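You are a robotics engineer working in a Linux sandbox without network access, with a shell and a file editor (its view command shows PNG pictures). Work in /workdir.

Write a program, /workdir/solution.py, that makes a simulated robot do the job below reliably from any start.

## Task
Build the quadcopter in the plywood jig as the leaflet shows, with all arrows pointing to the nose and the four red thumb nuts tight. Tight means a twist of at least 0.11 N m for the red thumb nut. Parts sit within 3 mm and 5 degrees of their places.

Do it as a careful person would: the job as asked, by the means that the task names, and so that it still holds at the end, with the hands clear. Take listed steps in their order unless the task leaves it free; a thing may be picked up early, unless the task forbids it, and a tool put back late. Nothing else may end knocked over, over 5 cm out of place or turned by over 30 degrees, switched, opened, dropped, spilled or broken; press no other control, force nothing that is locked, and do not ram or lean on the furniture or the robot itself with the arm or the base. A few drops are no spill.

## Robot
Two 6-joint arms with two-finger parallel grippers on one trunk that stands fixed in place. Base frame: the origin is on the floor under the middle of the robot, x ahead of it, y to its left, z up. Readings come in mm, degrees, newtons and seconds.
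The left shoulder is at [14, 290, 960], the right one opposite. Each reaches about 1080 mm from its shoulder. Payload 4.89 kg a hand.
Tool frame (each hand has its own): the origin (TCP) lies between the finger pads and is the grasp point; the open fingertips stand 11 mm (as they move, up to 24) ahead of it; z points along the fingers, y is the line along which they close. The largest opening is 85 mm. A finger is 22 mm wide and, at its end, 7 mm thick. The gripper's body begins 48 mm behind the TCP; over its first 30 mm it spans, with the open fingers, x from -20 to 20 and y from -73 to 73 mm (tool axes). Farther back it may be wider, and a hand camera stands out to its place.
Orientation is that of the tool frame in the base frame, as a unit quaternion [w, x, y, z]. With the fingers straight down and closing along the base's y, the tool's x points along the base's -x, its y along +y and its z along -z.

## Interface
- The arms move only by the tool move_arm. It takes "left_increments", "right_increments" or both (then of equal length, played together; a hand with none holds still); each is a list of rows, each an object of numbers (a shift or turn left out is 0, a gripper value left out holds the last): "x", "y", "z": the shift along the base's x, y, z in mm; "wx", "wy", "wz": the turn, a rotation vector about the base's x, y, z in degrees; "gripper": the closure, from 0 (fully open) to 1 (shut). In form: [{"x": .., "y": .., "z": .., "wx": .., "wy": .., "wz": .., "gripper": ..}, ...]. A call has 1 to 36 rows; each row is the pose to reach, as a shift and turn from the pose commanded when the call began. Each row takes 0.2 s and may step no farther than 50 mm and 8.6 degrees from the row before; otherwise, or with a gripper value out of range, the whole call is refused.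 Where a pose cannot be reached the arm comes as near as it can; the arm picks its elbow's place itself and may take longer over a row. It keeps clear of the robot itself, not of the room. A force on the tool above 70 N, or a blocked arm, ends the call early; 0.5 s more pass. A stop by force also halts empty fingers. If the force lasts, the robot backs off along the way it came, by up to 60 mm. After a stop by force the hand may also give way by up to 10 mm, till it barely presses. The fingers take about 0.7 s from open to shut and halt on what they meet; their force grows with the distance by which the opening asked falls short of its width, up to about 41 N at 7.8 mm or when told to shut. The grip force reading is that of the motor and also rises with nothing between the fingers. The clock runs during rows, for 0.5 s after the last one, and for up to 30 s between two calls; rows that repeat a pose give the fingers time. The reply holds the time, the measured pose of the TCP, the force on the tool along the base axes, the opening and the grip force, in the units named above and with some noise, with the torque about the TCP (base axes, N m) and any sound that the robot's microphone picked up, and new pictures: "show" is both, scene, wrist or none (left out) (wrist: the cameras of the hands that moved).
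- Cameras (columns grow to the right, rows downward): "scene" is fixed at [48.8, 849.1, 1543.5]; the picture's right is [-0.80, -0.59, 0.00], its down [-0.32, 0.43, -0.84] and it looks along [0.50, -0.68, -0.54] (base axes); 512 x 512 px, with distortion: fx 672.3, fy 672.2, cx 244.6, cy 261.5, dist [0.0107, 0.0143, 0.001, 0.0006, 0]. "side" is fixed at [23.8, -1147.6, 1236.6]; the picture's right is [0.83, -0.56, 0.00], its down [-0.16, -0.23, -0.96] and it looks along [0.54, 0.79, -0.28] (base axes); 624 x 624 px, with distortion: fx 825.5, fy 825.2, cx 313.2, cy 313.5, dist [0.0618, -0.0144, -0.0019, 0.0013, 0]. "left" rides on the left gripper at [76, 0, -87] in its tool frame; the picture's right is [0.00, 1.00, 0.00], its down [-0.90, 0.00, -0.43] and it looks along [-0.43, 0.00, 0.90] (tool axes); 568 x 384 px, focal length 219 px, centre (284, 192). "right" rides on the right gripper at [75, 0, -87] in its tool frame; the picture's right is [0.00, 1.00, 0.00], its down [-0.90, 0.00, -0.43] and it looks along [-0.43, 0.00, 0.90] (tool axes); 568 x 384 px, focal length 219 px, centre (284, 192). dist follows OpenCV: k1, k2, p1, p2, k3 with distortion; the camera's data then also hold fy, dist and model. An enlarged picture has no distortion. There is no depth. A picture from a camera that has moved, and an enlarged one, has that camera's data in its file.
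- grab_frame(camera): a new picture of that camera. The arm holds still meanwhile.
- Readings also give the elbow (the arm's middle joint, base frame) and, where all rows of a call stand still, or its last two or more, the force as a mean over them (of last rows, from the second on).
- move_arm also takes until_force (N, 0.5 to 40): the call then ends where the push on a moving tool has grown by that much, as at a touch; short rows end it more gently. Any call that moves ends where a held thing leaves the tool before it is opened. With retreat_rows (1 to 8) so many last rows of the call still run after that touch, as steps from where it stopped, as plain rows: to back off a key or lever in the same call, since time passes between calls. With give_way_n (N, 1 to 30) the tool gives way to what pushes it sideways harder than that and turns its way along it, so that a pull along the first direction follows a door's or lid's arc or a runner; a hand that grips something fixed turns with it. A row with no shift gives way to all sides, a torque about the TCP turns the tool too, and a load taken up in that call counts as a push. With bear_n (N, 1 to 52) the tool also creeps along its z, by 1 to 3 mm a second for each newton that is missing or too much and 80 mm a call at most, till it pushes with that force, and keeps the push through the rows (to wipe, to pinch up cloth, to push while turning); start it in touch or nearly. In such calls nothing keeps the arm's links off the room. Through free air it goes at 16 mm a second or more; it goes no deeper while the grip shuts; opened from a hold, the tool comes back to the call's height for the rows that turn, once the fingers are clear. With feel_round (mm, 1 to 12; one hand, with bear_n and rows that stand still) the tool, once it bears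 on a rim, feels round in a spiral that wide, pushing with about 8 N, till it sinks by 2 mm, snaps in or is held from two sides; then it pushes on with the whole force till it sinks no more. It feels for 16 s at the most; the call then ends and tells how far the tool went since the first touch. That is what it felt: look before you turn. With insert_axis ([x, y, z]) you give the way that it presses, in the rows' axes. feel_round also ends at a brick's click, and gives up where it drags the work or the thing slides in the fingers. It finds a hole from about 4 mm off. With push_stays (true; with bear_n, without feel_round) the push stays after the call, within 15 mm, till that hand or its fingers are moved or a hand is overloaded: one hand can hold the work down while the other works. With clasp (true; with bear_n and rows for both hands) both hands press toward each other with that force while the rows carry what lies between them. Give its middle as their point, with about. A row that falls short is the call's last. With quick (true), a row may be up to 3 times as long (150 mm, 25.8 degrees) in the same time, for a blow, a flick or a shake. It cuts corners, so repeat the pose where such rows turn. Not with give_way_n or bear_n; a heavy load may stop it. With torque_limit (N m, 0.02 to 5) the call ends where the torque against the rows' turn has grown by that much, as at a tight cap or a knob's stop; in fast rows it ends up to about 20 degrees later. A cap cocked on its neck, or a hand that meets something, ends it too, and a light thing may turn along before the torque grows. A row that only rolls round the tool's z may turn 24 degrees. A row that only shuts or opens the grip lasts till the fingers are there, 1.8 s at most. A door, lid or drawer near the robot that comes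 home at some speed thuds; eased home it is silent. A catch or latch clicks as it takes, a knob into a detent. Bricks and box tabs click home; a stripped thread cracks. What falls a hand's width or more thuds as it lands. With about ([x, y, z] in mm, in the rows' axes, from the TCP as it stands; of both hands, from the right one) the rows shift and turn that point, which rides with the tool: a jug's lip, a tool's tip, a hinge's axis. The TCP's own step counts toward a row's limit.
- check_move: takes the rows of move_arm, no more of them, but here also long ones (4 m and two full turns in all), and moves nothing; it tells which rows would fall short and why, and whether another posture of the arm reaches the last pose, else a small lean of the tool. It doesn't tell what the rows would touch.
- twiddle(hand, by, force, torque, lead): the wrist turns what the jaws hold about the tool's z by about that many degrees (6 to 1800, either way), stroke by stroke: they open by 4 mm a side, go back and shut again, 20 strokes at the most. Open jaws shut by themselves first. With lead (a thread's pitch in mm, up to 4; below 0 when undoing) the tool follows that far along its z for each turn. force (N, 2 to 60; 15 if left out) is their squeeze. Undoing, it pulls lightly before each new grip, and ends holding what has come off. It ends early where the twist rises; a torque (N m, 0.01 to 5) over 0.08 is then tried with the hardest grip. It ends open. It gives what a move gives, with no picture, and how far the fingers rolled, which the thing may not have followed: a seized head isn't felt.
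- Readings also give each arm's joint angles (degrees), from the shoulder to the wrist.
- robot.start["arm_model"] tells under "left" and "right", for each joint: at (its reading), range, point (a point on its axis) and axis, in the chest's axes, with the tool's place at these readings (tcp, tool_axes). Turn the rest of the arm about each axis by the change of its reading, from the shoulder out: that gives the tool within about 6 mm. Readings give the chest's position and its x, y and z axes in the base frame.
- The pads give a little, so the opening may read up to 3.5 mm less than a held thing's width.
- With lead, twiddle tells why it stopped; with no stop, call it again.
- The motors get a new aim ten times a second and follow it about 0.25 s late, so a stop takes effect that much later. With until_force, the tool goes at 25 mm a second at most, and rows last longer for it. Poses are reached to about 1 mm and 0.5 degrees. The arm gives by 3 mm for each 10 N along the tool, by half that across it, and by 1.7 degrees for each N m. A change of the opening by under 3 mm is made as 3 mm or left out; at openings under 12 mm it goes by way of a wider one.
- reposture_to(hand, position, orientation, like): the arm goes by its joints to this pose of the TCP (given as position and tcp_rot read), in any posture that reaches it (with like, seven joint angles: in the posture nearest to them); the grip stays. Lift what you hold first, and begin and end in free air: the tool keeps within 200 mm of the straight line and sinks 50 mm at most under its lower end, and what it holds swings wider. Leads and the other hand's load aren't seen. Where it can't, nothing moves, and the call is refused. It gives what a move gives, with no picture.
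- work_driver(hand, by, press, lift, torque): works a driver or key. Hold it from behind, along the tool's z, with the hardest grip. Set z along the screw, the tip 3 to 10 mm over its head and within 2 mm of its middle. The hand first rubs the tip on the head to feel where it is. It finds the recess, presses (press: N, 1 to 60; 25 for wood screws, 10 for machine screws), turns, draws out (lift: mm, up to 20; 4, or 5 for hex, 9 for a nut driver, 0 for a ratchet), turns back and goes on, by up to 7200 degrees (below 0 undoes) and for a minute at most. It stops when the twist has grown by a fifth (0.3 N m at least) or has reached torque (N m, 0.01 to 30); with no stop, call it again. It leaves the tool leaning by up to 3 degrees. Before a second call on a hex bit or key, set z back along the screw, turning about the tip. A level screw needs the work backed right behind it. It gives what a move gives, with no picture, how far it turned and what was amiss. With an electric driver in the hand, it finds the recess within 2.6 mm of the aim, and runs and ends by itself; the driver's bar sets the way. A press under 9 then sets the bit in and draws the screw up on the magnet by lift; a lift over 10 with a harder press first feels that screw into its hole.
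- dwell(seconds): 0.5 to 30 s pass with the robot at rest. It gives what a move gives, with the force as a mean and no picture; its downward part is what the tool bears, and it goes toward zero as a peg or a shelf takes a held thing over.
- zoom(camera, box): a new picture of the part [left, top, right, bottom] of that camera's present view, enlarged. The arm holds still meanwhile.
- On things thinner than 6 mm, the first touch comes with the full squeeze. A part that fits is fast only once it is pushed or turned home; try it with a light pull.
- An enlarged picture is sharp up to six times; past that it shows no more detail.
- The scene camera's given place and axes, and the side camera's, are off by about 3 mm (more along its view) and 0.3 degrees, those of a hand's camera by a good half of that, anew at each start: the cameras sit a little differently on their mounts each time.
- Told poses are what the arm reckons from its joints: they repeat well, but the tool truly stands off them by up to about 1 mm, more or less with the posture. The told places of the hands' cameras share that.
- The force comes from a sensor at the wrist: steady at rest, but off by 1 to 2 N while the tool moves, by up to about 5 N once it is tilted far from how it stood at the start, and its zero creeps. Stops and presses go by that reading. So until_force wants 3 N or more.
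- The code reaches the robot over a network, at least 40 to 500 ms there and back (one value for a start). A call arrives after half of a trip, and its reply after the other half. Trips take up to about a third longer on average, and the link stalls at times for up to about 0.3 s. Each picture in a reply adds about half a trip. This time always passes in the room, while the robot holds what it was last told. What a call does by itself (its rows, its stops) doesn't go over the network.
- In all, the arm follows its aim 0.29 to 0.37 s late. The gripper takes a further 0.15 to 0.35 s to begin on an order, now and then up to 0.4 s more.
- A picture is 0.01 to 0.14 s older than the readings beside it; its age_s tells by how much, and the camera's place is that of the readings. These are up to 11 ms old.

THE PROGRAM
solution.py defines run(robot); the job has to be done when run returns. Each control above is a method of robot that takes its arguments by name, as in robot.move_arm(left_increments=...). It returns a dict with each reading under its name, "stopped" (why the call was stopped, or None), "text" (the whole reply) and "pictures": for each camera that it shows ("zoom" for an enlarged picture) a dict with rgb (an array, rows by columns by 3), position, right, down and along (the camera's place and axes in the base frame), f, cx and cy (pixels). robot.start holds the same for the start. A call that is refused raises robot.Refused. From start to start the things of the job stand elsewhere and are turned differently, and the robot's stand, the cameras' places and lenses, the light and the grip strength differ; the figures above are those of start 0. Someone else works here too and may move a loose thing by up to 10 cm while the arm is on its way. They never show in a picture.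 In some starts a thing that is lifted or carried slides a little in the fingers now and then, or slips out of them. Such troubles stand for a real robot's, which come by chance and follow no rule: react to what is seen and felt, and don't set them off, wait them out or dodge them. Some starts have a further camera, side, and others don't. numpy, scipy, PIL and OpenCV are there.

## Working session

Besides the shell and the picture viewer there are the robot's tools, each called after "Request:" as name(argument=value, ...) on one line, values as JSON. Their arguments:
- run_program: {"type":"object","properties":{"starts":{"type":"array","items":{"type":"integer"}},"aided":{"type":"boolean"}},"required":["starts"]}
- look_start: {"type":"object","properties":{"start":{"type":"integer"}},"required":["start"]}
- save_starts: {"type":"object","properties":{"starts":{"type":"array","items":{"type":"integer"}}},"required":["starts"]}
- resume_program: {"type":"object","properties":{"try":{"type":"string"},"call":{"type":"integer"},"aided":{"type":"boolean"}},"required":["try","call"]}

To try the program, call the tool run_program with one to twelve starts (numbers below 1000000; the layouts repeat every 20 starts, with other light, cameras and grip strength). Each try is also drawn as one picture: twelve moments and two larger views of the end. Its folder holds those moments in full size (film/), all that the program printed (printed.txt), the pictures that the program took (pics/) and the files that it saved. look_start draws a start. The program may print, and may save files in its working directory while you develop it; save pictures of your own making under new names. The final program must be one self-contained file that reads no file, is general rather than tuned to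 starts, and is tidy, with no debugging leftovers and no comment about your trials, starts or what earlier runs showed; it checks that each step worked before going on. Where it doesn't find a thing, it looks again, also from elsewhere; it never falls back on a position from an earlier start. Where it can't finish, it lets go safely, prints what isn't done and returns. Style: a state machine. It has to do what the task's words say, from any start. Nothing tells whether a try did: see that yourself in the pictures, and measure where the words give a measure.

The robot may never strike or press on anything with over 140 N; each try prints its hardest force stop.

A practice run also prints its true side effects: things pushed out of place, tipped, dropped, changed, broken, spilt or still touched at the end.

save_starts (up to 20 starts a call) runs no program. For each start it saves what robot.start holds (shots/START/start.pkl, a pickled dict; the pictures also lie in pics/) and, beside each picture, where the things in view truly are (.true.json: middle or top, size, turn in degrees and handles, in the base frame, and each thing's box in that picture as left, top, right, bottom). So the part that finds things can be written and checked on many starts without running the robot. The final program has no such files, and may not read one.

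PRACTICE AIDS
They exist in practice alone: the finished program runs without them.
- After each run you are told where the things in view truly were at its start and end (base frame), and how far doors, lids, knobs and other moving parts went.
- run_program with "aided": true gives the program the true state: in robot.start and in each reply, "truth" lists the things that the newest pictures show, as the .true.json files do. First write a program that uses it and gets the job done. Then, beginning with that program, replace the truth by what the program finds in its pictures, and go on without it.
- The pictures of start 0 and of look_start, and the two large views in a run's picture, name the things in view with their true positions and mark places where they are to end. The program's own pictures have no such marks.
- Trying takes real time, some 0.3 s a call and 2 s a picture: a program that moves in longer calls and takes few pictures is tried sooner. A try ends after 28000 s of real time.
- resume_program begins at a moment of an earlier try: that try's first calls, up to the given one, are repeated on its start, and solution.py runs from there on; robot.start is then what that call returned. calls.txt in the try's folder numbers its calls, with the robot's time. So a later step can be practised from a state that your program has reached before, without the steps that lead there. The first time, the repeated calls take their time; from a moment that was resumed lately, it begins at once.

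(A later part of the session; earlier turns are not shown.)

View /workdir/v/a.png

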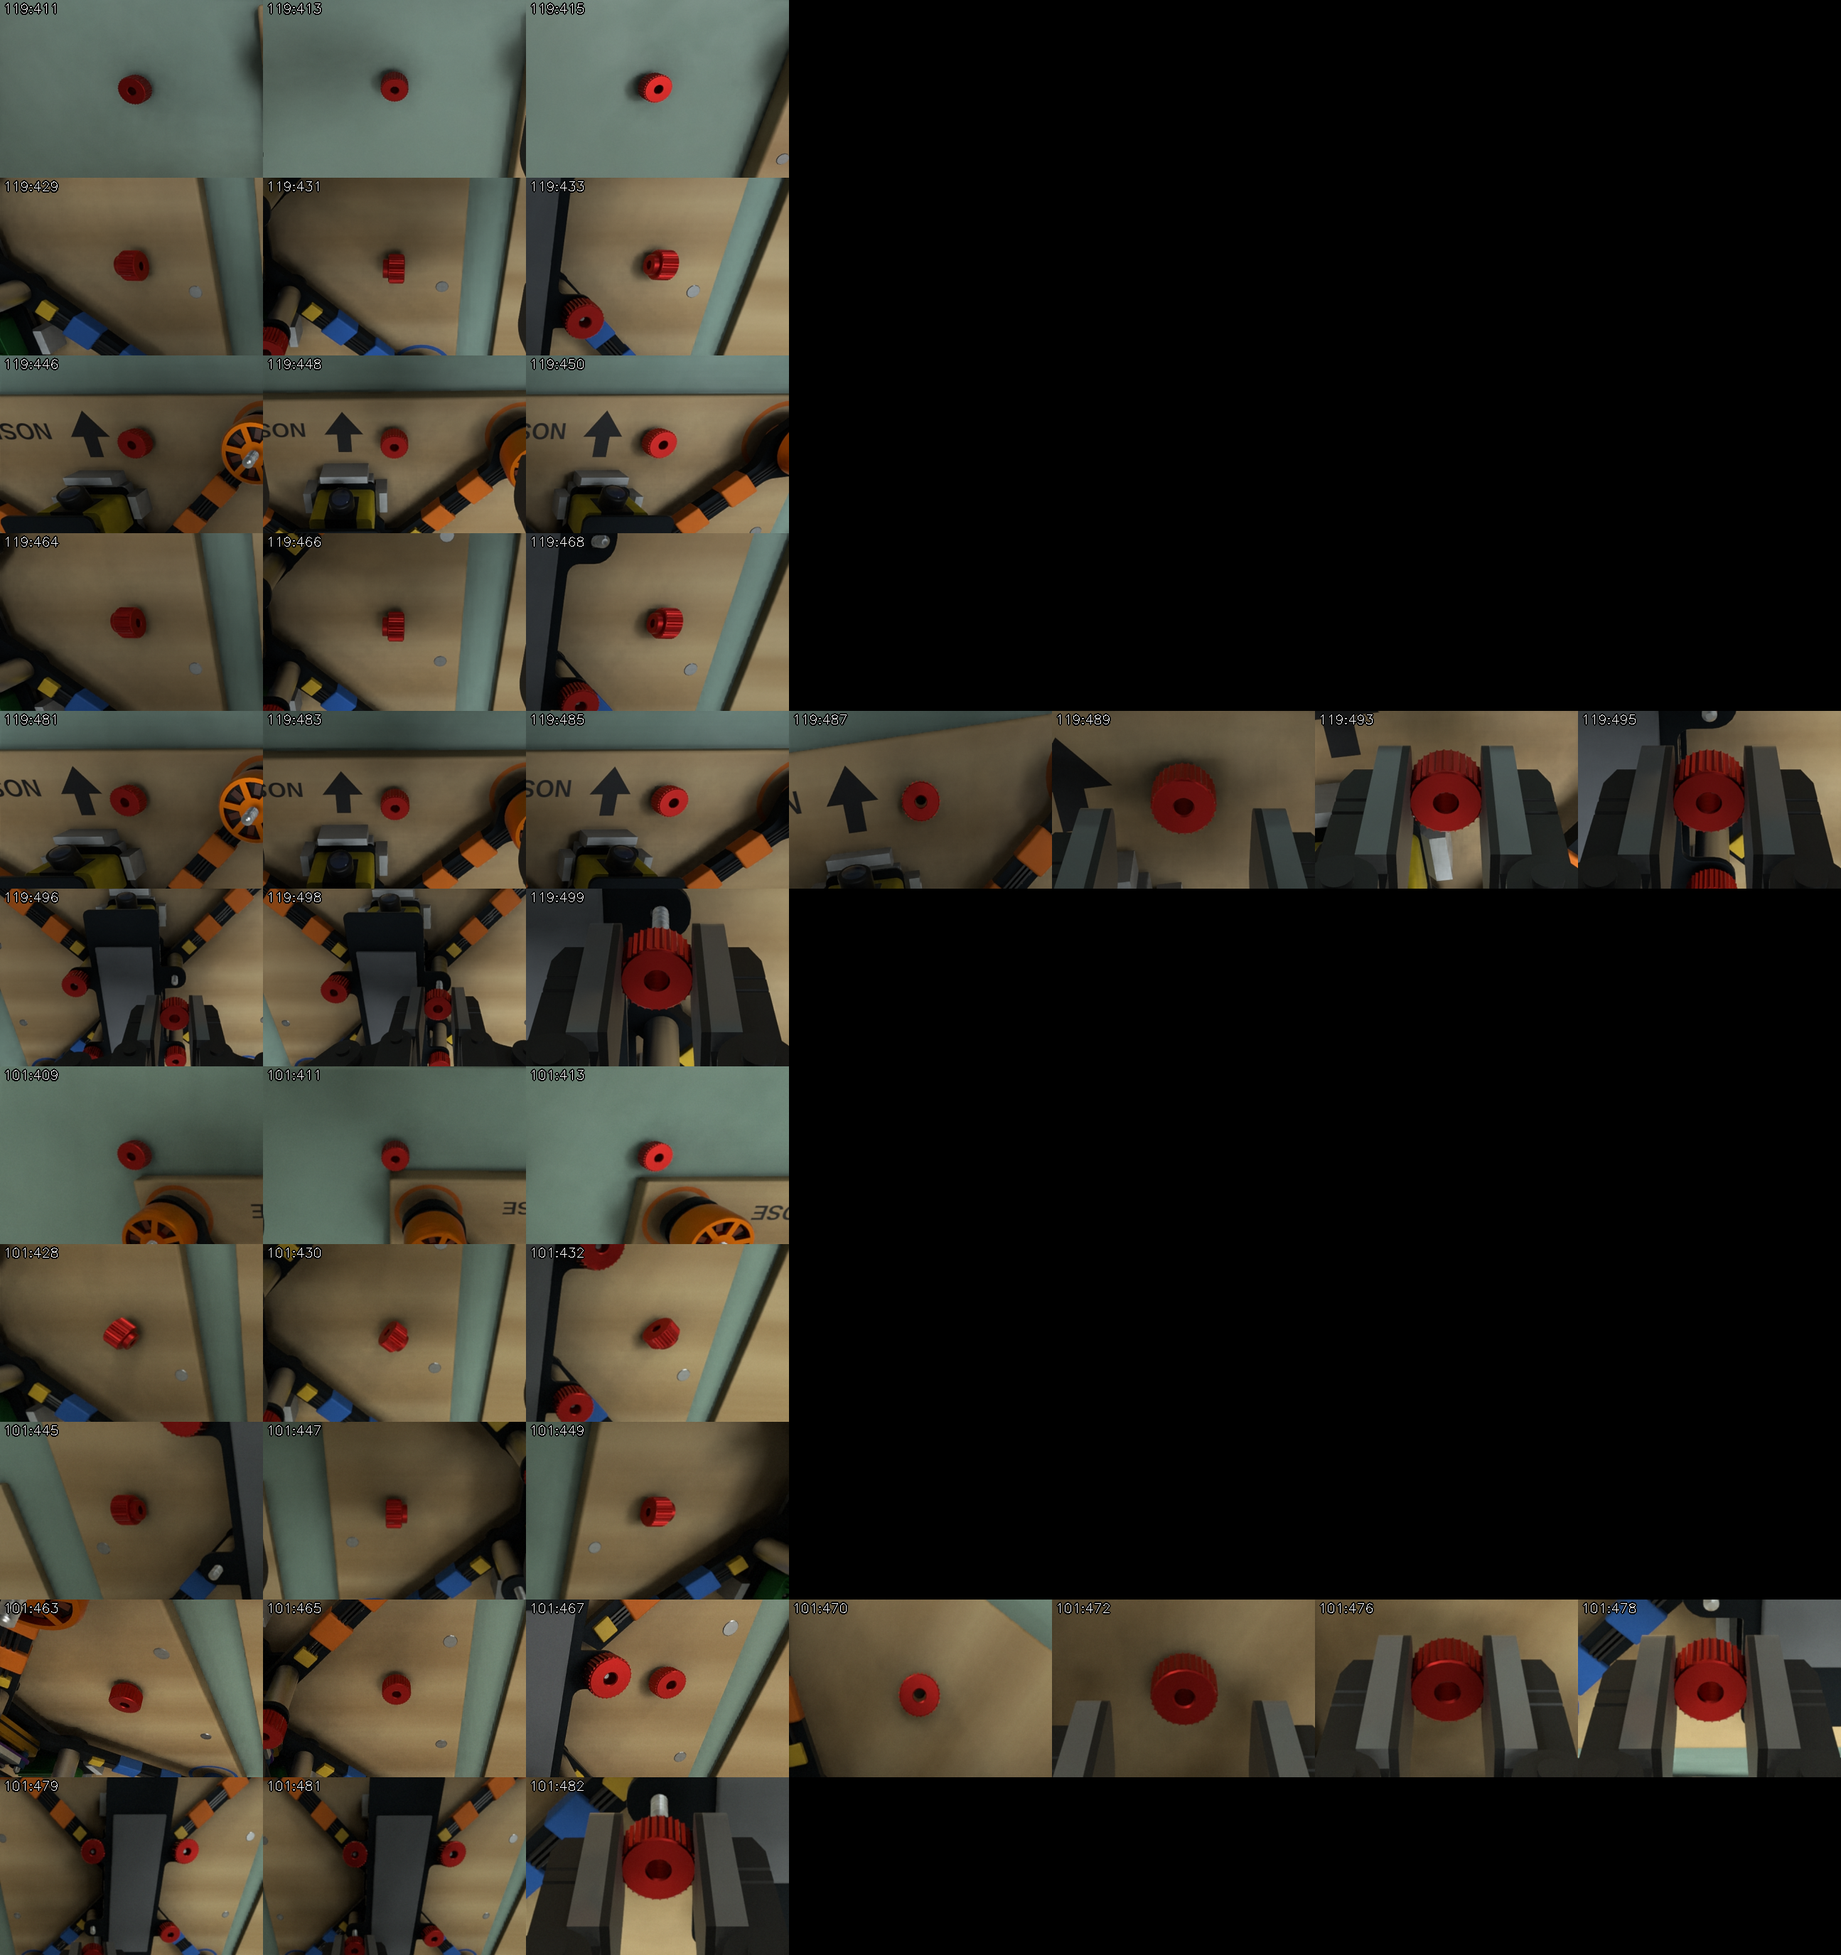

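```bash
cd /workdir && sed -n 1262,1572p solution.py
```

```text
# ---------------------------------------------------------------- what is known about the bench

TRAY_THICKNESS = 6.5
# In the jig's frame: where loose parts may lie, and places to put one down, nearest first.
BENCH_LOW, BENCH_HIGH = np.array([-340.0, -420.0]), np.array([205.0, 455.0])
SPOTS = sorted(((x, y) for x in range(-15, 176, 30) for y in range(-330, 391, 30) if np.hypot(x, y) > 80), key=norm)
FURNITURE_SOLID, JIG_SOLID, LEAFLET_SOLID = Solid(FURNITURE), Solid(JIG.blocks), Solid(LEAFLET.blocks)

TOPPLED = 35.0  # the lean beyond which a part is not known by its edges
UPRIGHT, ON_ITS_SIDE, UPSIDE_DOWN = [np.eye(4)], [turn(x=90), turn(x=-90)], [turn(x=180)]
LETTING_GO = shift(z=10)  # a pinched part may be let go this far above the ground

# With no seat, the part is only put down elsewhere.
Move = namedtuple("Move", "part seat plan")


class Part:
    def __init__(self, kind, pose, score=1.0):
        self.kind, self.pose, self.score = kind, pose, score
        self.model, self.solid = MODELS[kind], part_solid(kind)
        self.fallen = self.tight = False

    @property
    def toppled(self):
        return lean(self.pose) > TOPPLED

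    @property
    def heart(self):
        return apply(self.pose, self.model.lumps[0].corners.mean(0))

    @property
    def middle(self):
        return apply(self.pose, (self.solid.low + self.solid.high) / 2)

    @property
    def corners(self):
        return apply(self.pose, self.solid.corners)

    @property
    def body(self):
        return self.pose, self.model.blocks

    def obstacle(self):
        return Obstacle(self.pose, self.solid)

    def is_near(self, other):
        return other.obstacle().gap(self.pose, self.solid) < AMPLE_GAP or norm(other.middle - self.middle) < 70

    def clashes(self, other):
        """Whether this sighting is likely to be a piece of another part, or the same part again."""
        if {self.kind, other.kind} == {"stud plate", "battery deck"} or self.kind == other.kind:
            return norm((self.middle - other.middle)[:2]) < min(1.8 * self.solid.high[1], 20)
        flattened = other.solid.blocks + [[0, 0, -50], [0, 0, 50]]
        return self.model.round and distances(apply(inverse(other.pose), [self.middle]), flattened)[0] < 2


class Bench:
    """The jig, what is fitted in it and what lies around it."""

    def __init__(self, jig):
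        self.jig = jig
        self.plate = jig @ shift(z=RAIL_TOP)
        self.leaflet = self.leaflet_at(-155)
        self.trays = np.zeros((0, 3))
        self.loose, self.fitted = [], []

    # ------------------------------------------------------------ places

    @property
    def level(self):
        return self.jig[2, 3] - BOARD_THICKNESS

    def local(self, points):
        return apply(inverse(self.jig), points)

    def ground(self, point):
        """The height of the board, a tray or the bench under a point."""
        if np.abs(self.local(point)[:2]).max() < 126:
            return self.jig[2, 3]
        on_tray = np.count_nonzero(np.linalg.norm((self.trays - point)[:, :2], axis=1) < 12) > 20
        return self.level + TRAY_THICKNESS * on_tray

    def on_bench(self, points):
        """Whether points lie over the part of the bench that the leaflet leaves free."""
        local, sheet = self.local(points)[..., :2], apply(inverse(self.leaflet), points)
        return ((local > BENCH_LOW) & (local < BENCH_HIGH)).all(-1) & ((sheet[..., 2] > 0) | (sheet[..., 1] > 212))

    def leaflet_at(self, x):
        return self.jig @ shift(x, -64, -BOARD_THICKNESS) @ turn(y=60)

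    def seated(self, seats):
        """The parts as they lie in these seats."""
        return [Part(seat.kind, self.plate @ seat.pose) for seat in seats]

    def fitted_bodies(self):
        return [part.body for part in self.seated(self.fitted)]

    def obstacles(self, *but):
        fixed = [Obstacle(self.jig, FURNITURE_SOLID), Obstacle(self.jig, JIG_SOLID),
                 Obstacle(self.leaflet, LEAFLET_SOLID), Obstacle(np.eye(4), points=self.trays)]
        return fixed + [part.obstacle() for part in self.seated(self.fitted) + self.loose if part not in but]

    # ------------------------------------------------------------ progress

    def empty_seats(self):
        return [seat for seat in SEATS if seat not in self.fitted]

    def next_seats(self):
        """The seats that the first unfinished step has left."""
        empty = self.empty_seats()
        return [seat for seat in empty if any(seat in step and empty[0] in step for step in STEPS)]

    def missing(self):
        """How many of each kind are neither fitted nor known to lie about."""
        return COUNTS - Counter(thing.kind for thing in self.fitted + self.loose)

    # ------------------------------------------------------------ measuring

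    def relocate(self, measured, expected):
        """Correct the jig and the plate by what one of them was found to be off."""
        correction = measured @ inverse(expected)
        self.jig, self.plate = correction @ self.jig, correction @ self.plate

    def measure_work(self, sights):
        """Measure the assembly, or else the empty jig, in (view, bodies that hide it) sights."""
        parts = self.seated(self.fitted)
        pieces = [(moved(part.model.edges, seat.pose), [other.body for other in parts if other is not part])
                  for seat, part in zip(self.fitted, parts)] or [(moved(JIG.edges, inverse(self.plate) @ self.jig), [])]
        pieces = [(view, edges, bodies + more) for view, more in sights for edges, bodies in pieces]
        fit = fit_pieces(pieces, self.plate, (2, 2, 1.5, 0.05, 0.05, 0.5), (2.5, 1.5, 1, 0.6, 0.4))
        if fit.support < 0.5:
            wider = fit_pieces(pieces, self.plate, (8, 8, 1.5, 0.05, 0.05, 3), (12, 8, 6, 4, 2.5, 1.5, 1, 0.6, 0.4))
            fit = max(fit, wider, key=lambda fit: fit.support)
        if fit.support > 0.35:
            self.relocate(fit.pose, self.plate)

    def measure_surroundings(self, views):
        """Measure the jig, the leaflet and the trays in views from high above."""
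        self.relocate(fit_edges(JIG.edges, self.jig, views, (3, 3, 3, 0.02, 0.02, 1), (3, 2, 1, 0.6)).pose, self.jig)
        fits = [fit_edges(LEAFLET.edges, self.leaflet_at(x), views, (15, 15, 0.1, 0.01, 0.01, 3), (16, 10, 6, 3, 2, 1),
                          axes=self.jig[:3, :3]) for x in (-155, -172)]
        leaflet = max(fits, key=lambda fit: fit.support)
        if leaflet.support > 0.4:
            self.leaflet = leaflet.pose
        reach = apply(self.jig, [(x, y, 0) for x, y in itertools.product(*zip(BENCH_LOW, BENCH_HIGH))])
        xs, ys = (np.arange(low, high, 4.0) for low, high in zip(reach.min(0)[:2], reach.max(0)[:2]))
        wood = plan_view(map(Colours, views), "wood", xs, ys, self.level + TRAY_THICKNESS) > 0.6
        rows, columns = np.nonzero(cv2.morphologyEx(wood.astype(np.uint8), cv2.MORPH_OPEN, np.ones((3, 3))))
        points = np.c_[xs[rows], ys[columns], np.full(len(rows), self.level + TRAY_THICKNESS)]
        self.trays = points[self.on_bench(points) & (np.abs(self.local(points)[:, :2]).max(1) > 136)]

    def sight(self, kinds, views):
        """The upright parts of these kinds that seem to show in views from one place."""
        colours, eye, found = [Colours(view) for view in views], views[0].eye, []
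        frame = list(itertools.product(*zip((0, 0), PICTURE_SIZE)))
        seen = np.concatenate([view.on_level(frame, self.level)[:, :2] for view in views])
        for kind in kinds:
            most = COUNTS[kind] + (4 if kind == "spacer" else 1)
            height = self.level + LONG_PARTS.get(kind, 0)
            for score, pose in search(MODELS[kind], colours, seen.min(0), seen.max(0), height, most):
                if score > 0.6:
                    rise = 0 if kind in LONG_PARTS else self.ground(place(pose)) - self.level
                    match = refine(kind, shift(*(eye - place(pose)) * rise / (eye[2] - pose[2, 3])) @ pose, colours)
                    found.append(Part(kind, match.pose, match.score))
        return found

    def take_stock(self, sightings, views):
        """Keep the best of the known parts and new sightings.  One that the views don't confirm counts for little."""
        for part in self.loose:
            if any(view.sees(part.corners).all() for view in views):
                part.score = min(part.score, 0.4)
        candidates, self.loose = self.loose + sightings, []
        for part in sorted(candidates, key=lambda part: -part.score - 0.3 * (not part.model.round)):
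            if (self.missing()[part.kind] and part.score > 0.35 and self.on_bench(part.middle)
                    and not any(part.clashes(other) for other in self.loose + self.seated(self.fitted))):
                self.loose.append(part)

    def strays(self, kind, views, point, radius, most):
        """What may be an unaccounted part of a kind, in any attitude, around a point."""
        known = self.seated(self.fitted) + self.loose
        lumps = [(self.jig, JIG.lumps)] + [(part.pose, part.model.lumps) for part in known]
        evidence = [Evidence(kind, Colours(view, [(self.leaflet, [LEAFLET_SHEET])]), lumps) for view in views]
        matches = [find_attitude(kind, evidence, heart, self.level)
                   for heart in likely_places(kind, evidence, point, radius, self.level, self.on_bench, most)]
        strays = [Part(kind, pose, score) for score, pose in sorted(matches, key=lambda match: -match.score)
                  if score > 0.25]
        return [stray for stray in strays
                if all(norm(stray.heart - part.heart) > 9 for part in known if part.kind == kind)]

    def identify(self, stray, views):
        """The part that close views from several sides show near a stray, or None."""
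        parts = [part for part in self.strays(stray.kind, views, stray.heart, 50, 3)
                 if sum(view.contains(view.project(part.heart), margin=10) for view in views) >= min(2, len(views))]
        if not parts:
            return None
        part = parts[0]
        if not part.toppled:
            fit = polish(part.kind, part.pose, views, self.fitted_bodies())
            if fit.support > 0.5:
                part.pose, part.score = fit.pose, max(part.score, fit.support)
        points = apply(part.pose, np.concatenate([lump.corners for lump in part.model.lumps]))
        lowest = points[np.argmin(points[:, 2])]
        if abs(lowest[2] - self.ground(lowest)) < 2.5:
            part.pose = shift(z=self.ground(lowest) - lowest[2]) @ part.pose
        return part if part.score > 0.33 else None

    # ------------------------------------------------------------ planning

    def next_move(self, prejudice):
        """The Move that fits a part of the present step, or else one that makes that possible, or None."""
        wanted = [part for part in self.loose if part.kind in (seat.kind for seat in self.next_seats())]
        fallen = [part for part in wanted if part.fallen]
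        return (fallen and self.move_one_of(fallen, prejudice)) or self.move_one_of(wanted, prejudice)

    def move_one_of(self, parts, prejudice):
        pairs = [(part, seat) for seat in self.next_seats() for part in parts if part.kind == seat.kind]
        transfers = functools.cache(lambda part: Transfers(part.kind, part.pose, self.obstacles(part), prejudice))
        moves = [Move(part, seat, self.plan_fitting(part, transfers(part), seat)) for part, seat in pairs
                 if not part.toppled]
        moves = [move for move in moves if move.plan]
        if moves:
            choices = Counter(move.part for move in moves)
            return min(moves, key=lambda move: (choices[move.part], move.plan.cost))
        in_the_way = [other for part, seat in pairs for other in self.blockers(part, seat)]
        neighbours = [other for part in parts for other in self.loose if other is not part and part.is_near(other)]
        for part in dict.fromkeys(in_the_way + parts + neighbours):
            plan = self.plan_putting_down(part, transfers(part))
            if plan:
                return Move(part, None, plan)
        return None

    def blockers(self, part, seat):
        """The other loose parts that lie where a part is to go."""
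        return [other for other in self.loose
                if other is not part and other.obstacle().gap(self.plate @ seat.pose, part.solid) < 1.5]

    def plan_fitting(self, part, transfers, seat):
        if self.blockers(part, seat):
            return None
        if part.kind == "thumb nut":
            square = tuple(grasp for grasp in grasps(part.kind) if not grasp.tilt)
            return transfers.best(square, [self.plate @ seat.pose], TWIDDLE_ROLL)
        return transfers.best(grasps(part.kind), [self.plate @ seat.pose])

    def free_places(self, part, attitudes):
        """For each spot on the board or the bare bench with room for a part, its poses there."""
        taken = self.obstacles(part)[2:] + [other.obstacle() for other in self.seated(self.empty_seats())]
        middle = (part.solid.low + part.solid.high) / 2
        rests = [attitude @ shift(*-middle) for attitude in attitudes]
        rests = [shift(z=-apply(rest, part.solid.corners)[:, 2].min()) @ rest for rest in rests]
        yaws = [0] if part.model.round and attitudes is UPRIGHT else range(0, 360, 45)
        for x, y in SPOTS:
            poses = []
            for yaw, rest in itertools.product(yaws, rests):
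                pose = self.jig @ level_pose(x, y, 0, yaw) @ rest
                from_middle = np.abs(self.local(apply(pose, part.solid.edges))[:, :2]).max(1)
                on_board = from_middle.max() < 122
                pose = pose if on_board else shift(z=-BOARD_THICKNESS) @ pose
                if ((on_board or from_middle.min() > 134) and self.on_bench(apply(pose, 1.1 * part.solid.corners)).all()
                        and all(obstacle.gap(pose, part.solid) > 6 for obstacle in taken)):
                    poses.append(pose)
            if poses and norm((apply(poses[0], middle) - part.middle)[:2]) > 40:
                yield poses

    def plan_putting_down(self, part, transfers):
        """A plan to put a part down where it is in nobody's way, or None.

        It is to end upright where it can be taken to a seat.  A toppled one may get there by stages.
        """
        kind, obstacles = part.kind, transfers.obstacles
        seats = [seat for seat in self.empty_seats() if seat.kind == kind]

        def places(attitudes, most):
            return list(itertools.islice(self.free_places(part, attitudes), most))

        def to_a_seat(start):
            onward = Transfers(kind, start, obstacles)
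            return next(filter(None, (self.plan_fitting(part, onward, seat) for seat in seats)), None)

        def to_lie(attitudes):
            goals = [LETTING_GO @ pose for poses in places(attitudes, 3) for pose in poses]
            return lambda start: Transfers(kind, start, obstacles).best(pinches(kind), goals)

        upright = places(UPRIGHT, 14)
        plan = (self.plan_stopover(transfers, grasps(kind), upright, np.eye(4), to_a_seat)
                or self.plan_stopover(transfers, pinches(kind), upright, LETTING_GO, to_a_seat))
        for least, stage, following in ((TOPPLED, ON_ITS_SIDE, UPRIGHT), (180 - TOPPLED, UPSIDE_DOWN, ON_ITS_SIDE)):
            if not plan and lean(part.pose) > least:
                plan = self.plan_stopover(transfers, pinches(kind), places(stage, 6), LETTING_GO, to_lie(following))
        return plan

    @staticmethod
    def plan_stopover(transfers, choices, places, above, plan_onward):
        """The best of the first few plans to one of these places from which there is a plan onward, or None."""
        options = []
        for poses in places:
            for plan in filter(None, (transfers.best(choices, [above @ pose]) for pose in poses)):
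                plan = plan._replace(goal=inverse(above) @ plan.goal)
                onward = plan_onward(plan.goal)
                options += [(plan.cost + onward.cost, plan)] if onward else []
            if len(options) > 5:
                break
        return min(options, key=lambda option: option[0])[1] if options else None


# ---------------------------------------------------------------- one arm with its gripper and camera

ROWS_PER_CALL = 36
FINGER_BOXES = ([142, 192, 426, 384], [213, 288, 355, 384])
```

```bash
cd /workdir && sed -n 88,228p solution.py; grep -n "NUT\b\|thumb nut" solution.py | head -40; sed -n 415,446p solution.py
```

```text
COLOUR = {name: np.array(rgb, float) for name, rgb in {
    "black": (25, 26, 30), "grey": (95, 95, 102), "white": (200, 200, 200),
    "ground": (140, 140, 110), "wood": (165, 130, 85), "orange": (205, 95, 30),
    "blue": (35, 80, 165), "yellow": (200, 165, 30), "gold": (175, 130, 35),
    "purple": (75, 35, 115), "green": (25, 100, 45), "red": (165, 25, 25),
    "bench": (120, 150, 130), "paper": (190, 160, 170)}.items()}

Edges = namedtuple("Edges", "points tangents walls contrast slants")
# A convex piece of one colour.
Lump = namedtuple("Lump", "colour corners")
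# From where an edge counts: a range of the sine of the angle at which its wall shows.
ALWAYS, WALL_HIDDEN, WALL_IN_VIEW = (-1.0, 1.0), (-1.0, 0.1), (0.3, 1.0)


def arc(x, y, radius, start=0, end=360):
    angles = np.radians(np.linspace(start, end, max(4, int(abs(end - start) / 12))))
    return [(x + radius * np.cos(a), y + radius * np.sin(a)) for a in angles]


def rectangle(x0, x1, y0, y1):
    return [(x1, y0), (x1, y1), (x0, y1), (x0, y0), (x1, y0)]


def rounded(x, y, radius):
    """A rectangle about the origin with half sides x and y and round corners."""
    a, b = x - radius, y - radius
    return mirrored(arc(a, b, radius, 0, 90) + arc(-a, b, radius, 90, 180))


def arrow(tail, neck, tip, shaft, head):
    return mirrored([(tip, 0), (neck, head), (neck, shaft), (tail, shaft)])


def mirrored(left_half):
    """A closed outline from its left half, which runs from the nose to the tail."""
    return left_half + [(x, -y) for x, y in reversed(left_half)] + left_half[:1]


def corners(x, y):
    return [(x, y), (-x, y), (-x, -y), (x, -y)]


def outline(path, z, inner, outer, wall=0.0, step=1.5, slants=ALWAYS):
    """Edge samples along a path at height z with the colour `inner` to its left.

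    `outer` may name several colours.  With the same colour on both sides, any step in colour
    counts.  `wall` is how far the inner colour runs down the side, for silhouettes.
    """
    path = np.array(path, float)
    legs = np.diff(path, axis=0)
    lengths = np.linalg.norm(legs, axis=1)
    path, legs, lengths = path[:-1][lengths > 1e-6], legs[lengths > 1e-6], lengths[lengths > 1e-6]
    ends = np.cumsum(lengths)
    count = max(int(round(ends[-1] / step)), 2 if len(legs) == 1 else 12)
    along = (np.arange(count) + 0.5) * ends[-1] / count
    leg = np.searchsorted(ends, along)
    tangents = unit(legs[leg])
    points = path[leg] + tangents * (along - ends[leg] + lengths[leg])[:, None]
    contrast = unit(sum(unit(COLOUR[inner] - COLOUR[name]) for name in outer.split()))
    return Edges(np.c_[points, np.full(count, z)], np.c_[tangents, np.zeros(count)], np.full(count, float(wall)),
                 np.tile(contrast, (count, 1)), np.tile(slants, (count, 1)))


def hole(x, y, radius, z, around, within, wall=0.0):
    return outline(arc(x, y, radius, 360, 0), z, around, within, wall, step=1.0)


def flanks(left_path, z, inner, outer, wall=0.0):
    """An open outline on the left side, running tailward, and its mirror image."""
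    right_path = [(x, -y) for x, y in reversed(left_path)]
    return joined([outline(path, z, inner, outer, wall) for path in (left_path, right_path)])


def moved(edges, pose):
    return edges._replace(points=apply(pose, edges.points), tangents=edges.tangents @ pose[:3, :3].T)


def joined(pieces):
    return Edges(*(np.concatenate(column) for column in zip(*pieces)))


def spots(xs, ys, z):
    """A grid of points at height z, mirrored to both sides."""
    return np.array([(x, side * y, z) for x in xs for y in ys for side in (1, -1)], float)


def ring_spots(x, radius, z):
    return np.array([(a, b, z) for a, b in arc(x, 0, radius)[::3]])


def block(x0, x1, y0, y1, z0, z1):
    return [[x0, y0, z0], [x1, y1, z1]]


def column(x, y, radius, z0, z1):
    return block(x - radius, x + radius, y - radius, y + radius, z0, z1)


def drum(x, y, radius, z0, z1):
    """Two crossed blocks that enclose an upright cylinder more closely than one."""
    return [block(x - a, x + a, y - b, y + b, z0, z1) for a, b in itertools.permutations((radius, 0.71 * radius))]


def corner_points(blocks):
    return np.array([point for low, high in np.asarray(blocks, float) for point in itertools.product(*zip(low, high))])


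def slab(colour, *bounds):
    return Lump(colour, corner_points([block(*bounds)]))


def rod(colour, start, end, radius, end_radius=None):
    ring = np.array(arc(0, 0, 1, 0, 348)[::2]) @ np.linalg.svd([np.subtract(end, start)])[2][1:]
    return Lump(colour, np.r_[start + radius * ring, end + (end_radius or radius) * ring])


def hidden(eye, points, bodies):
    """Which points a body hides from the eye.  A body is (pose, blocks)."""
    result = np.zeros(len(points), bool)
    for pose, blocks in bodies:
        local = inverse(pose)
        start = apply(local, eye)
        rays = apply(local, points) - start
        rays[np.abs(rays) < 1e-9] = 1e-9
        crossings = (np.asarray(blocks)[:, :, None, :] - start) / rays
        enter, leave = crossings.min(1).max(2), crossings.max(1).min(2)
        short_of_point = 1 - 0.5 / np.linalg.norm(rays, axis=1)
        result |= ((enter < leave) & (enter < short_of_point) & (leave > 0)).any(0)
    return result


# ---------------------------------------------------------------- the gripper

WIDE_OPEN, FINGER_WIDTH = 85.0, 22.0
FINGERS_DOWN = turn(y=180)
# The camera, the box opposite it and the wrist, in the tool frame.
HAND_BLOCKS = [block(38, 98, -14, 14, -125, -80), block(-57, -38, -23, 23, -140, -77),
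               block(-62, 62, -62, 62, -305, -185)]


417:NUT = Model(
428:          "camera pod": POD, "spacer": SPACER, "battery deck": DECK, "thumb nut": NUT}
466:    [Seat("thumb nut", x, y, DECK_LEVEL + DECK_THICKNESS, STUD_TOP) for x, y in STUDS]]
1136:    "thumb nut": grips([0], 15.5, (4.5,))}
1155:    "thumb nut": [Pinch((0, 0, z), "y", 15.5) for z in (4, 7.5, 11)] + [Pinch((0, 0, 6), "z", 12)]}
1503:        if part.kind == "thumb nut":
2115:        return self.short() < (NUT_PERCH + 1.7 if self.seat.kind == "thumb nut" else SEAT_TOLERANCE)
2125:        if self.seat.kind == "thumb nut" and home:
2127:        if home or self.short() < rise / 2 and self.seat.kind != "thumb nut":
2169:        elif part.kind == "thumb nut" and offset[2] < self.seat.rise and (offset[2] > 2.8 or not part.tight):
2171:                return self.give_up("a thumb nut does not go tight")
2198:            print("The quadcopter is built and its four thumb nuts are tight.")
    round=True)

NUT = Model(
    joined([hole(0, 0, 2.7, NUT_HEIGHT - 0.1, "red", "black"),
            outline(arc(0, 0, 7.8), NUT_HEIGHT - 0.5, "red", "ground black", 8.2, step=1)]),
    [column(0, 0, 8, 0, NUT_HEIGHT)],
    [("red", ring_spots(0, 5.2, NUT_HEIGHT)), ("-red", ring_spots(0, 15, NUT_HEIGHT / 2)),
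     ("pit", spots((0,), (0,), NUT_HEIGHT))],
    [rod("red", (0, 0, 3), (0, 0, NUT_HEIGHT), 7.9), rod("red", (0, 0, 0), (0, 0, 3), 5),
     rod("pit", (0, 0, -0.1), (0, 0, NUT_HEIGHT + 0.1), 2.6)], round=True)

MODELS = {"stud plate": PLATE, "orange arm": motor_arm("orange"), "blue arm": motor_arm("blue"),
          "speed controller": ESC, "flight controller": FLIGHT_CONTROLLER, "video transmitter": TRANSMITTER,
          "camera pod": POD, "spacer": SPACER, "battery deck": DECK, "thumb nut": NUT}
# These may lie on a tray, a ledge or a slant: their usual height over the bench.
LONG_PARTS = {"stud plate": 13, "orange arm": 16, "blue arm": 16, "battery deck": 14}
NEARLY_SYMMETRIC = {"stud plate", "flight controller", "camera pod"}
END_FOR_END = shift(z=SPACER_HEIGHT) @ turn(x=180)  # a spacer is the same either way up

# The leaflet leans behind the jig.  Its origin is the middle of its foot, with x down the sheet.
LEAFLET = Model(
    joined([outline([(0, -212), (0, 212)], 0, "paper", "bench", step=6),
            outline([(0, 212), (-200, 212)], 0, "paper", "bench", step=3)]),
    [block(-305, 0, -214, 214, -200, 2)], [], [])
LEAFLET_SHEET = block(-305, 3, -215, 215, -1, 1)
# In the jig's frame: the bench, the wall behind it and the test rig to the left.
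FURNITURE = [block(-350, 205, -700, 455, -60, -BOARD_THICKNESS), block(-600, -345, -700, 700, -60, 600),
             block(-345, -100, -700, -385, -60, 110)]

# ---------------------------------------------------------------- the leaflet's steps
```

```bash
cd /workdir && sed -n 466,812p solution.py
```

```text
    [Seat("thumb nut", x, y, DECK_LEVEL + DECK_THICKNESS, STUD_TOP) for x, y in STUDS]]
SEATS = [seat for step in STEPS for seat in step]
COUNTS = Counter(seat.kind for seat in SEATS)


# ---------------------------------------------------------------- pictures

CAMERA = shift(75.0, 0.0, -87.2) @ turn(y=-25.46) @ turn(z=90)
PICTURE_SIZE = np.array([568, 384])
FOCAL = 219.4

Fit = namedtuple("Fit", "pose support count")


class View:
    """A hand camera's picture.  `mount` is the camera's true pose in the tool frame."""

    def __init__(self, picture, mount=CAMERA, opening=None):
        u, _, vt = np.linalg.svd(np.array([picture["right"], picture["down"], picture["along"]]).T)
        told = shift(*picture["position"])
        told[:3, :3] = u @ vt
        self.tool = told @ inverse(CAMERA)
        self.camera = self.tool @ mount
        self.fingers = [] if opening is None else [(self.tool, gripper_blocks(opening, margin=1.5))]
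        self.focal = picture["f"]
        self.centre = np.array([picture["cx"], picture["cy"]]) - 0.5
        self.rgb = np.asarray(picture["rgb"])
        self.smooth = cv2.GaussianBlur(self.rgb.astype(np.float32), (0, 0), 0.8)

    @property
    def eye(self):
        return place(self.camera)

    def depth(self, points):
        return np.maximum((points - self.eye) @ self.camera[:3, 2], 1e-3)

    def project(self, points):
        local = (points - self.eye) @ self.camera[:3, :2]
        return self.centre + self.focal * local / self.depth(points)[..., None]

    def rays(self, pixels):
        flat = (np.asarray(pixels, float) - self.centre) / self.focal
        return flat @ self.camera[:3, :2].T + self.camera[:3, 2]

    def on_level(self, pixels, z):
        rays = self.rays(pixels)
        return self.eye + rays * ((z - self.eye[2]) / np.minimum(rays[..., 2:], -1e-3))

    def contains(self, pixels, margin=0):
        size = np.array(self.rgb.shape[1::-1])
        return ((pixels >= margin) & (pixels <= size - 1 - margin)).all(-1)

    def sees(self, points, bodies=(), margin=2):
        seen = self.contains(self.project(points), margin)
        if seen.any():
            seen[seen] = ~hidden(self.eye, points[seen], [*self.fingers, *bodies])
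        return seen


def sample(image, pixels):
    pixels = np.clip(pixels, -10, 5000).astype(np.float32)
    return cv2.remap(image, pixels[..., 0], pixels[..., 1], cv2.INTER_LINEAR, borderMode=cv2.BORDER_REPLICATE)


def match_edges(view, edges, pose, reach, bodies):
    """Look across each visible edge sample, up to `reach` mm, for its step in colour.

    Gives for each sample its place (part frame), the eye, the unit normal of the plane through
    the eye and the step found, and a weight: 0 where there was no step.
    """
    eye = apply(inverse(pose), view.eye)
    outward = np.cross(edges.tangents, UP)
    slant = (unit(eye - edges.points) * outward).sum(1)
    local = edges.points - np.outer(edges.walls * (slant > 0), UP)
    points = apply(pose, local)
    seen = view.sees(points, bodies, margin=4) & (edges.slants[:, 0] <= slant) & (slant <= edges.slants[:, 1])
    if not seen.any():
        return np.zeros((0, 3)), np.zeros((0, 3)), np.zeros((0, 3)), np.zeros(0)
    local, points = local[seen], points[seen]
    pixels = view.project(points)
    along = unit(view.project(points + 0.05 * edges.tangents[seen] @ pose[:3, :3].T) - pixels)
    across = np.c_[along[:, 1], -along[:, 0]]
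    scale = view.focal / np.median(view.depth(points))
    span = max(reach * scale, 2.0)
    offsets = np.arange(-span - 1.5, span + 1.6, 0.5)
    lines = pixels[:, None] + offsets[:, None] * across[:, None]
    side = along[:, None] * min(0.3 * scale, 2.0)
    profile = sum(sample(view.smooth, lines + k * side) for k in (-1, 0, 1)) / 3
    change, offsets, contrast = (profile[:, 4:] - profile[:, :-4]) / 2, offsets[2:-2], edges.contrast[seen, None]
    slope = np.where(contrast.any(2), (change * contrast).sum(2), np.linalg.norm(change, axis=2))
    before, here, after = slope[:, :-2], slope[:, 1:-1], slope[:, 2:]
    peaks = np.where((here >= before) & (here > after), np.maximum(here, 0), 0)
    best = np.argmax(np.sqrt(peaks) * np.exp(-0.5 * (offsets[1:-1] / span) ** 2), axis=1)
    row = np.arange(len(best))
    a, b, c = before[row, best], here[row, best], after[row, best]
    found = pixels + across * (offsets[1 + best] + 0.25 * (a - c) / np.minimum(a - 2 * b + c, -1e-6))[:, None]
    normals = unit(np.cross(view.rays(found), view.rays(found + along)))
    return local, np.tile(view.eye, (len(local), 1)), normals, np.clip((peaks[row, best] - 2.0) / 6.0, 0, 1)


def fit_pieces(pieces, pose, spread, reaches, expected=None, axes=np.eye(3)):
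    """Refine a pose so that its edges lie on those in the views.

    A piece is (view, edges, the bodies that may hide them).  `spread` is how far the pose may
    be expected to lie from `expected`, along and about `axes`.  The fit's support is the share
    of the visible samples that found their edge.
    """
    expected = pose if expected is None else expected
    frame = np.kron(np.eye(2), axes)
    stiffness = frame @ np.diag(1 / np.array(spread, float) ** 2) @ frame.T
    for reach in reaches:
        matches = [match_edges(view, edges, pose, reach, bodies) for view, edges, bodies in pieces]
        local, eyes, normals, weights = (np.concatenate(column) for column in zip(*matches))
        if len(local) < 8:
            return Fit(pose, 0.0, len(local))
        for _ in range(4):
            points = apply(pose, local)
            errors = ((points - eyes) * normals).sum(1)
            slopes = np.c_[normals, np.radians(np.cross(points - place(pose), normals))]
            trust = weights / (1 + (errors / (0.3 * reach)) ** 2) ** 2 / 0.4 ** 2
            step = np.linalg.solve(slopes.T @ (slopes * trust[:, None]) + stiffness,
                                   -slopes.T @ (trust * errors) - stiffness @ difference(pose, expected))
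            pose = nudged(pose, step)
    return Fit(pose, float(np.mean((weights > 0.2) & (np.abs(errors) < 0.4))), len(local))


def fit_edges(edges, pose, views, spread, reaches, bodies=(), **prior):
    return fit_pieces([(view, edges, bodies) for view in views], pose, spread, reaches, **prior)


def camera_mount(pictures):
    """The camera's pose on the hand from pictures of the open fingers, or None."""
    views, edges = [View(picture) for picture in pictures], open_gripper_edges()
    tool = views[0].tool
    fits = []
    for guess in sorted(itertools.product((0, -3, 3), repeat=3), key=norm):
        fits.append(fit_edges(edges, tool @ shift(*guess), views, spread=(3, 3, 3, 0.3, 0.3, 0.3),
                              reaches=(3, 2, 1, 0.6, 0.3, 0.2), expected=tool))
        if fits[-1].support > 0.93:
            break
    best = max(fits, key=lambda fit: fit.support)
    return inverse(best.pose) @ views[0].camera if best.support > 0.8 else None


# ---------------------------------------------------------------- finding things by their colours

BENCH_TINT = np.array([0.865, 1.0, 0.915])
# A colour's hue, that hue's tolerance and its least strength, with the bench as grey.
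HUES = {"red": (0, 17, 0.7), "yellow": (-74, 15, 0.6), "gold": (-68, 16, 0.55), "green": (-142, 25, 0.5),
        "blue": (127, 22, 0.4), "purple": (55, 22, 0.35), "wood": (-38, 20, 0.22)}
UNSEEN = 0.3
BOARD_LEVEL = 752.0  # first guess at the height of the jig's board

Match = namedtuple("Match", "score pose")


def ramp(values, zero, one):
    return np.clip((values - zero) / (one - zero), 0, 1).astype(np.float32)


def casts(red, blue):
    """Colour differences from the bench as pink against green, and warm against cool."""
    return 0.68 * red + 0.73 * blue, 0.73 * red - 0.68 * blue


class Colours:
    """How well each pixel of a view shows each named colour (0 to 1), and whether it is free of fingers and bodies."""

    def __init__(self, view, bodies=()):
        self.view = view
        logs = np.log((view.smooth + 4) / self.bench_colour(view))
        self.red, self.blue = logs[..., 0] - logs[..., 1], logs[..., 2] - logs[..., 1]
        self.light = logs.max(2)
        self.maps = {}
        rows, columns = np.mgrid[2:view.rgb.shape[0]:4, 2:view.rgb.shape[1]:4]
        far = view.eye + 900 * view.rays(np.c_[columns.ravel(), rows.ravel()])
        free = ~hidden(view.eye, far, [*view.fingers, *bodies]).reshape(rows.shape)
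        self.free = cv2.resize(free.astype(np.float32), view.rgb.shape[1::-1])

    @staticmethod
    def bench_colour(view):
        """The bench's colour in this picture, estimated where too little of it shows."""
        pixels = view.smooth[::5, ::5].reshape(-1, 3) + 4
        bright = pixels[pixels[:, 1] > 0.5 * np.percentile(pixels[:, 1], 85)]
        pink, warm = casts(*np.log(bright / bright[:, 1:2] / BENCH_TINT).T[::2])
        likely = (np.abs(pink) < 0.12) & (np.abs(warm) < 0.17)
        if likely.sum() < 0.06 * len(pixels):
            return BENCH_TINT * np.median(bright[:, 1])
        return np.median(bright[likely & (pink < np.percentile(pink[likely], 8) + 0.06)], axis=0)

    def __getitem__(self, name):
        if name not in self.maps:
            self.maps[name] = 1 - self[name[1:]] if name.startswith("-") else self.classify(name)
        return self.maps[name]

    def classify(self, name):
        strength = np.hypot(self.red, self.blue)
        if name == "black":
            return ramp(self.light, -0.5, -0.85)
        if name == "pit":
            width = 2 * int(4 * self.view.focal / (self.view.eye[2] - BOARD_LEVEL)) + 1
            disc = cv2.getStructuringElement(cv2.MORPH_ELLIPSE, (width, width))
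            depth = cv2.morphologyEx(self.light.astype(np.float32), cv2.MORPH_BLACKHAT, disc)
            return ramp(cv2.dilate(depth, np.ones((width // 3, width // 3))), 0.15, 0.5)
        lit = ramp(self.light, -1.35, -1.1)
        if name == "orange":
            return ramp(self.red, 0.5, 0.65) * ramp(self.blue / np.maximum(self.red, 0.1), -0.45, -0.65) * lit
        if name in HUES:
            hue, tolerance, least = HUES[name]
            off_hue = np.abs(wrap(np.degrees(np.arctan2(self.blue, self.red)) - hue))
            shade = ramp(strength, 0.9, 0.65) * self["-black"] if name == "wood" else lit * self["-orange"]
            return ramp(off_hue, 1.5 * tolerance, 0.8 * tolerance) * ramp(strength, 0.7 * least, 1.1 * least) * shade
        pink, warm = casts(self.red, self.blue)
        neutral = ramp(np.hypot(pink - 0.16, 0.45 * (warm - 0.07)), 0.13, 0.075)  # sun and shade change the warmth
        if name == "white":
            return neutral * ramp(self.light, -0.25, 0.05)
        return neutral * self["-black"] * (ramp(self.light, 0.35, 0.1) if name == "grey" else 1)


def plan_view(colours, name, xs, ys, z):
    """How well each cell of a level grid at height z shows a colour, in the given views."""
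    points = np.stack(np.meshgrid(xs, ys, [z], indexing="ij"), -1)[:, :, 0]
    total, weight = np.full(points.shape[:2], 1e-3 * UNSEEN, np.float32), np.full(points.shape[:2], 1e-3, np.float32)
    for shades in colours:
        view = shades.view
        pixels = view.project(points)
        seen = sample(shades.free, pixels) * view.contains(pixels)
        blur = 0.35 * (xs[1] - xs[0]) * view.focal / max(view.eye[2] - z, 50)
        total += seen * sample(cv2.GaussianBlur(shades[name], (0, 0), blur), pixels)
        weight += seen
    return total / weight


def match_looks(model, colours, low, high, z, cell):
    """For each cell between two corners, the best score and heading of an upright model there."""
    middle = np.r_[np.concatenate([points for _, points in model.looks])[:, :2].mean(0), 0].round()
    looks = [(name, points - middle) for name, points in model.looks]
    radius = max(np.hypot(points[:, 0], points[:, 1]).max() for _, points in looks)
    border = int(radius / cell) + 2
    size = np.maximum(np.ceil((np.asarray(high) - low) / cell).astype(int), 1)
    xs, ys = (low[k] + cell * np.arange(-border, size[k] + border) for k in (0, 1))
    levels = {(name, level) for name, points in looks for level in points[:, 2]}
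    plans = {(name, level): plan_view(colours, name, xs, ys, z + level) for name, level in levels}
    yaws = [0] if model.round else np.linspace(0, 360, int(min(4.5 * radius / cell, 180)), endpoint=False)
    best, best_yaw = np.zeros(size, np.float32), np.zeros(size)
    for yaw in yaws:
        score = np.ones(size, np.float32)
        for name, points in looks:
            cells = np.rint(apply(turn(z=yaw), points)[:, :2] / cell).astype(int) + border
            score *= sum(plans[name, level][i:i + size[0], j:j + size[1]]
                         for (i, j), level in zip(cells, points[:, 2])) / len(points)
        best_yaw[score > best] = yaw
        best = np.maximum(best, score)

    def pose_at(i, j):
        return level_pose(low[0] + cell * i, low[1] + cell * j, z, best_yaw[i, j]) @ shift(*-middle)

    return best ** (1 / len(looks)), pose_at, middle


def search(model, colours, low, high, z, most=1):
    """The best few places of a model, between two corners of the bench and about height z."""
    size = np.ptp(np.concatenate([points for _, points in model.looks])[:, 0])
    coarse = np.clip(size / 14, 1.0, 4.0)
    scores, pose_at, middle = match_looks(model, colours, np.asarray(low, float), high, z, coarse)
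    matches = []
    for _ in range(most):
        i, j = np.unravel_index(np.argmax(scores), scores.shape)
        if scores[i, j] < 0.35:
            break
        centre = apply(pose_at(i, j), middle)[:2]
        cv2.circle(scores, (int(j), int(i)), int(max(12, size / 5) / coarse), 0, -1)
        window = centre - 1.5 * coarse, centre + 1.6 * coarse
        fine, fine_pose_at, _ = match_looks(model, colours, *window, z, coarse / 2.5)
        matches.append(Match(float(fine.max()), fine_pose_at(*np.unravel_index(np.argmax(fine), fine.shape))))
    return sorted(matches, key=lambda match: -match.score)


def looks_score(model, pose, colours, bodies=()):
    """How well the views show the model's colours at this pose (0 to 1)."""
    score = 1.0
    for name, points in model.looks:
        points = apply(pose, points)
        total, count = 0.1 * UNSEEN, 0.1
        for shades in colours:
            seen = shades.view.sees(points, bodies)
            total += sample(shades[name], shades.view.project(points)[None])[0][seen].sum()
            count += seen.sum()
        score *= total / count
    return score ** (1 / len(model.looks))


def refine(kind, pose, colours):
    """Measure a loose part near a rough pose.  Gives a Match whose score joins edges and colours."""
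    model, views = MODELS[kind], [shades.view for shades in colours]
    spread = (8, 8, 8, 5, 5, 4) if kind in LONG_PARTS else (3, 3, 0.3, 0.1, 0.1, 6)
    matches = []
    for angle, lead_in in itertools.product((0, 180) if kind in NEARLY_SYMMETRIC else (0,), ((), (6, 4, 3))):
        fit = fit_edges(model.edges, pose @ turn(z=angle), views, spread, (*lead_in, 2, 1.5, 1, 0.6, 0.4))
        shown = np.any([view.sees(apply(fit.pose, model.edges.points)) for view in views], axis=0).mean()
        matches.append(Match(float(looks_score(model, fit.pose, colours) * np.sqrt(fit.support * shown)), fit.pose))
    return max(matches, key=lambda match: match.score)


def track_held(model, view, held):
    """Measure a part between the fingers, where it may have slid or swung since it lay at `held`.

    Gives a Fit in the tool frame, and whether the part has moved.
    """
    pads = apply(inverse(held), [0, 0, 15])
    edges, expected = moved(model.edges, shift(*-pads)), view.tool @ held @ shift(*pads)
    across = view.tool[:3, 1]
    ahead = unit(np.cross(across, UP))
    axes = np.c_[ahead, across, np.cross(ahead, across)]

    def fit_from(x, z, pitch, spread):
        guess = nudged(expected, np.r_[axes @ [x, 0, z], pitch * across])
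        return fit_edges(edges, guess, [view], spread, (1.5, 1, 0.6, 0.4, 0.3), expected=expected, axes=axes)

    guesses = itertools.product((0, -3, 3), (0, -3, 3, -6), (0, -6, 6, -12, 12))
    fit = max((fit_from(*guess, (1.5, 0.15, 4, 0.2, 6, 0.3)) for guess in guesses),
              key=lambda fit: fit.support * fit.count)
    step = np.abs(difference(fit.pose, expected).reshape(2, 3) @ axes)
    has_moved = step[0, 0] > 0.7 or step[0, 2] > 1.0 or step[1, 1] > 1.5
    if not has_moved:
        fit = fit_from(0, 0, 0, (0.6, 0.15, 0.3, 0.2, 1.0, 0.3))
    return fit._replace(pose=inverse(view.tool) @ fit.pose @ shift(*-pads)), has_moved


def measure_on_guides(model, view, seated, rise, bodies):
    """Measure a part that should lie in its seat but may have stuck higher up."""
    guesses = [shift(z=height) @ seated for height in np.arange(0, rise + 3, 2.5)]
    fits = [fit_edges(model.edges, pose, [view], (0.4, 0.4, 3, 2, 2, 1), (1.5, 1, 0.6, 0.4), bodies)
            for pose in guesses]
    return max(fits, key=lambda fit: fit.support - 0.1 * (fit.pose[2, 3] > seated[2, 3] + 2))


# ---------------------------------------------------------------- finding a part that has fallen

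# Points spread evenly over a part's surface, about its heart: the middle of its first lump.
# shown: for each of the DIRECTIONS, which points the part itself leaves in view.
Skin = namedtuple("Skin", "heart points normals colours shown")
DIRECTIONS = Rotation.random(400, random_state=0).apply(UP)
# The stages of a search: step size, rounds, steps from each candidate, candidates kept and points on the skin.
CLIMB = ((3, 1, 1, 200, 400), (2.5, 2, 12, 60, 400), (2, 4, 24, 24, 400), (1.2, 5, 24, 10, 800), (0.6, 5, 30, 4, 2000),
         (0.3, 5, 40, 2, 2000))
ROUND_CLIMB = ((3, 2, 8, 300, 200), (1.2, 3, 6, 200, 400), (0.6, 3, 8, 50, 800), (0.4, 4, 16, 10, 2000),
```

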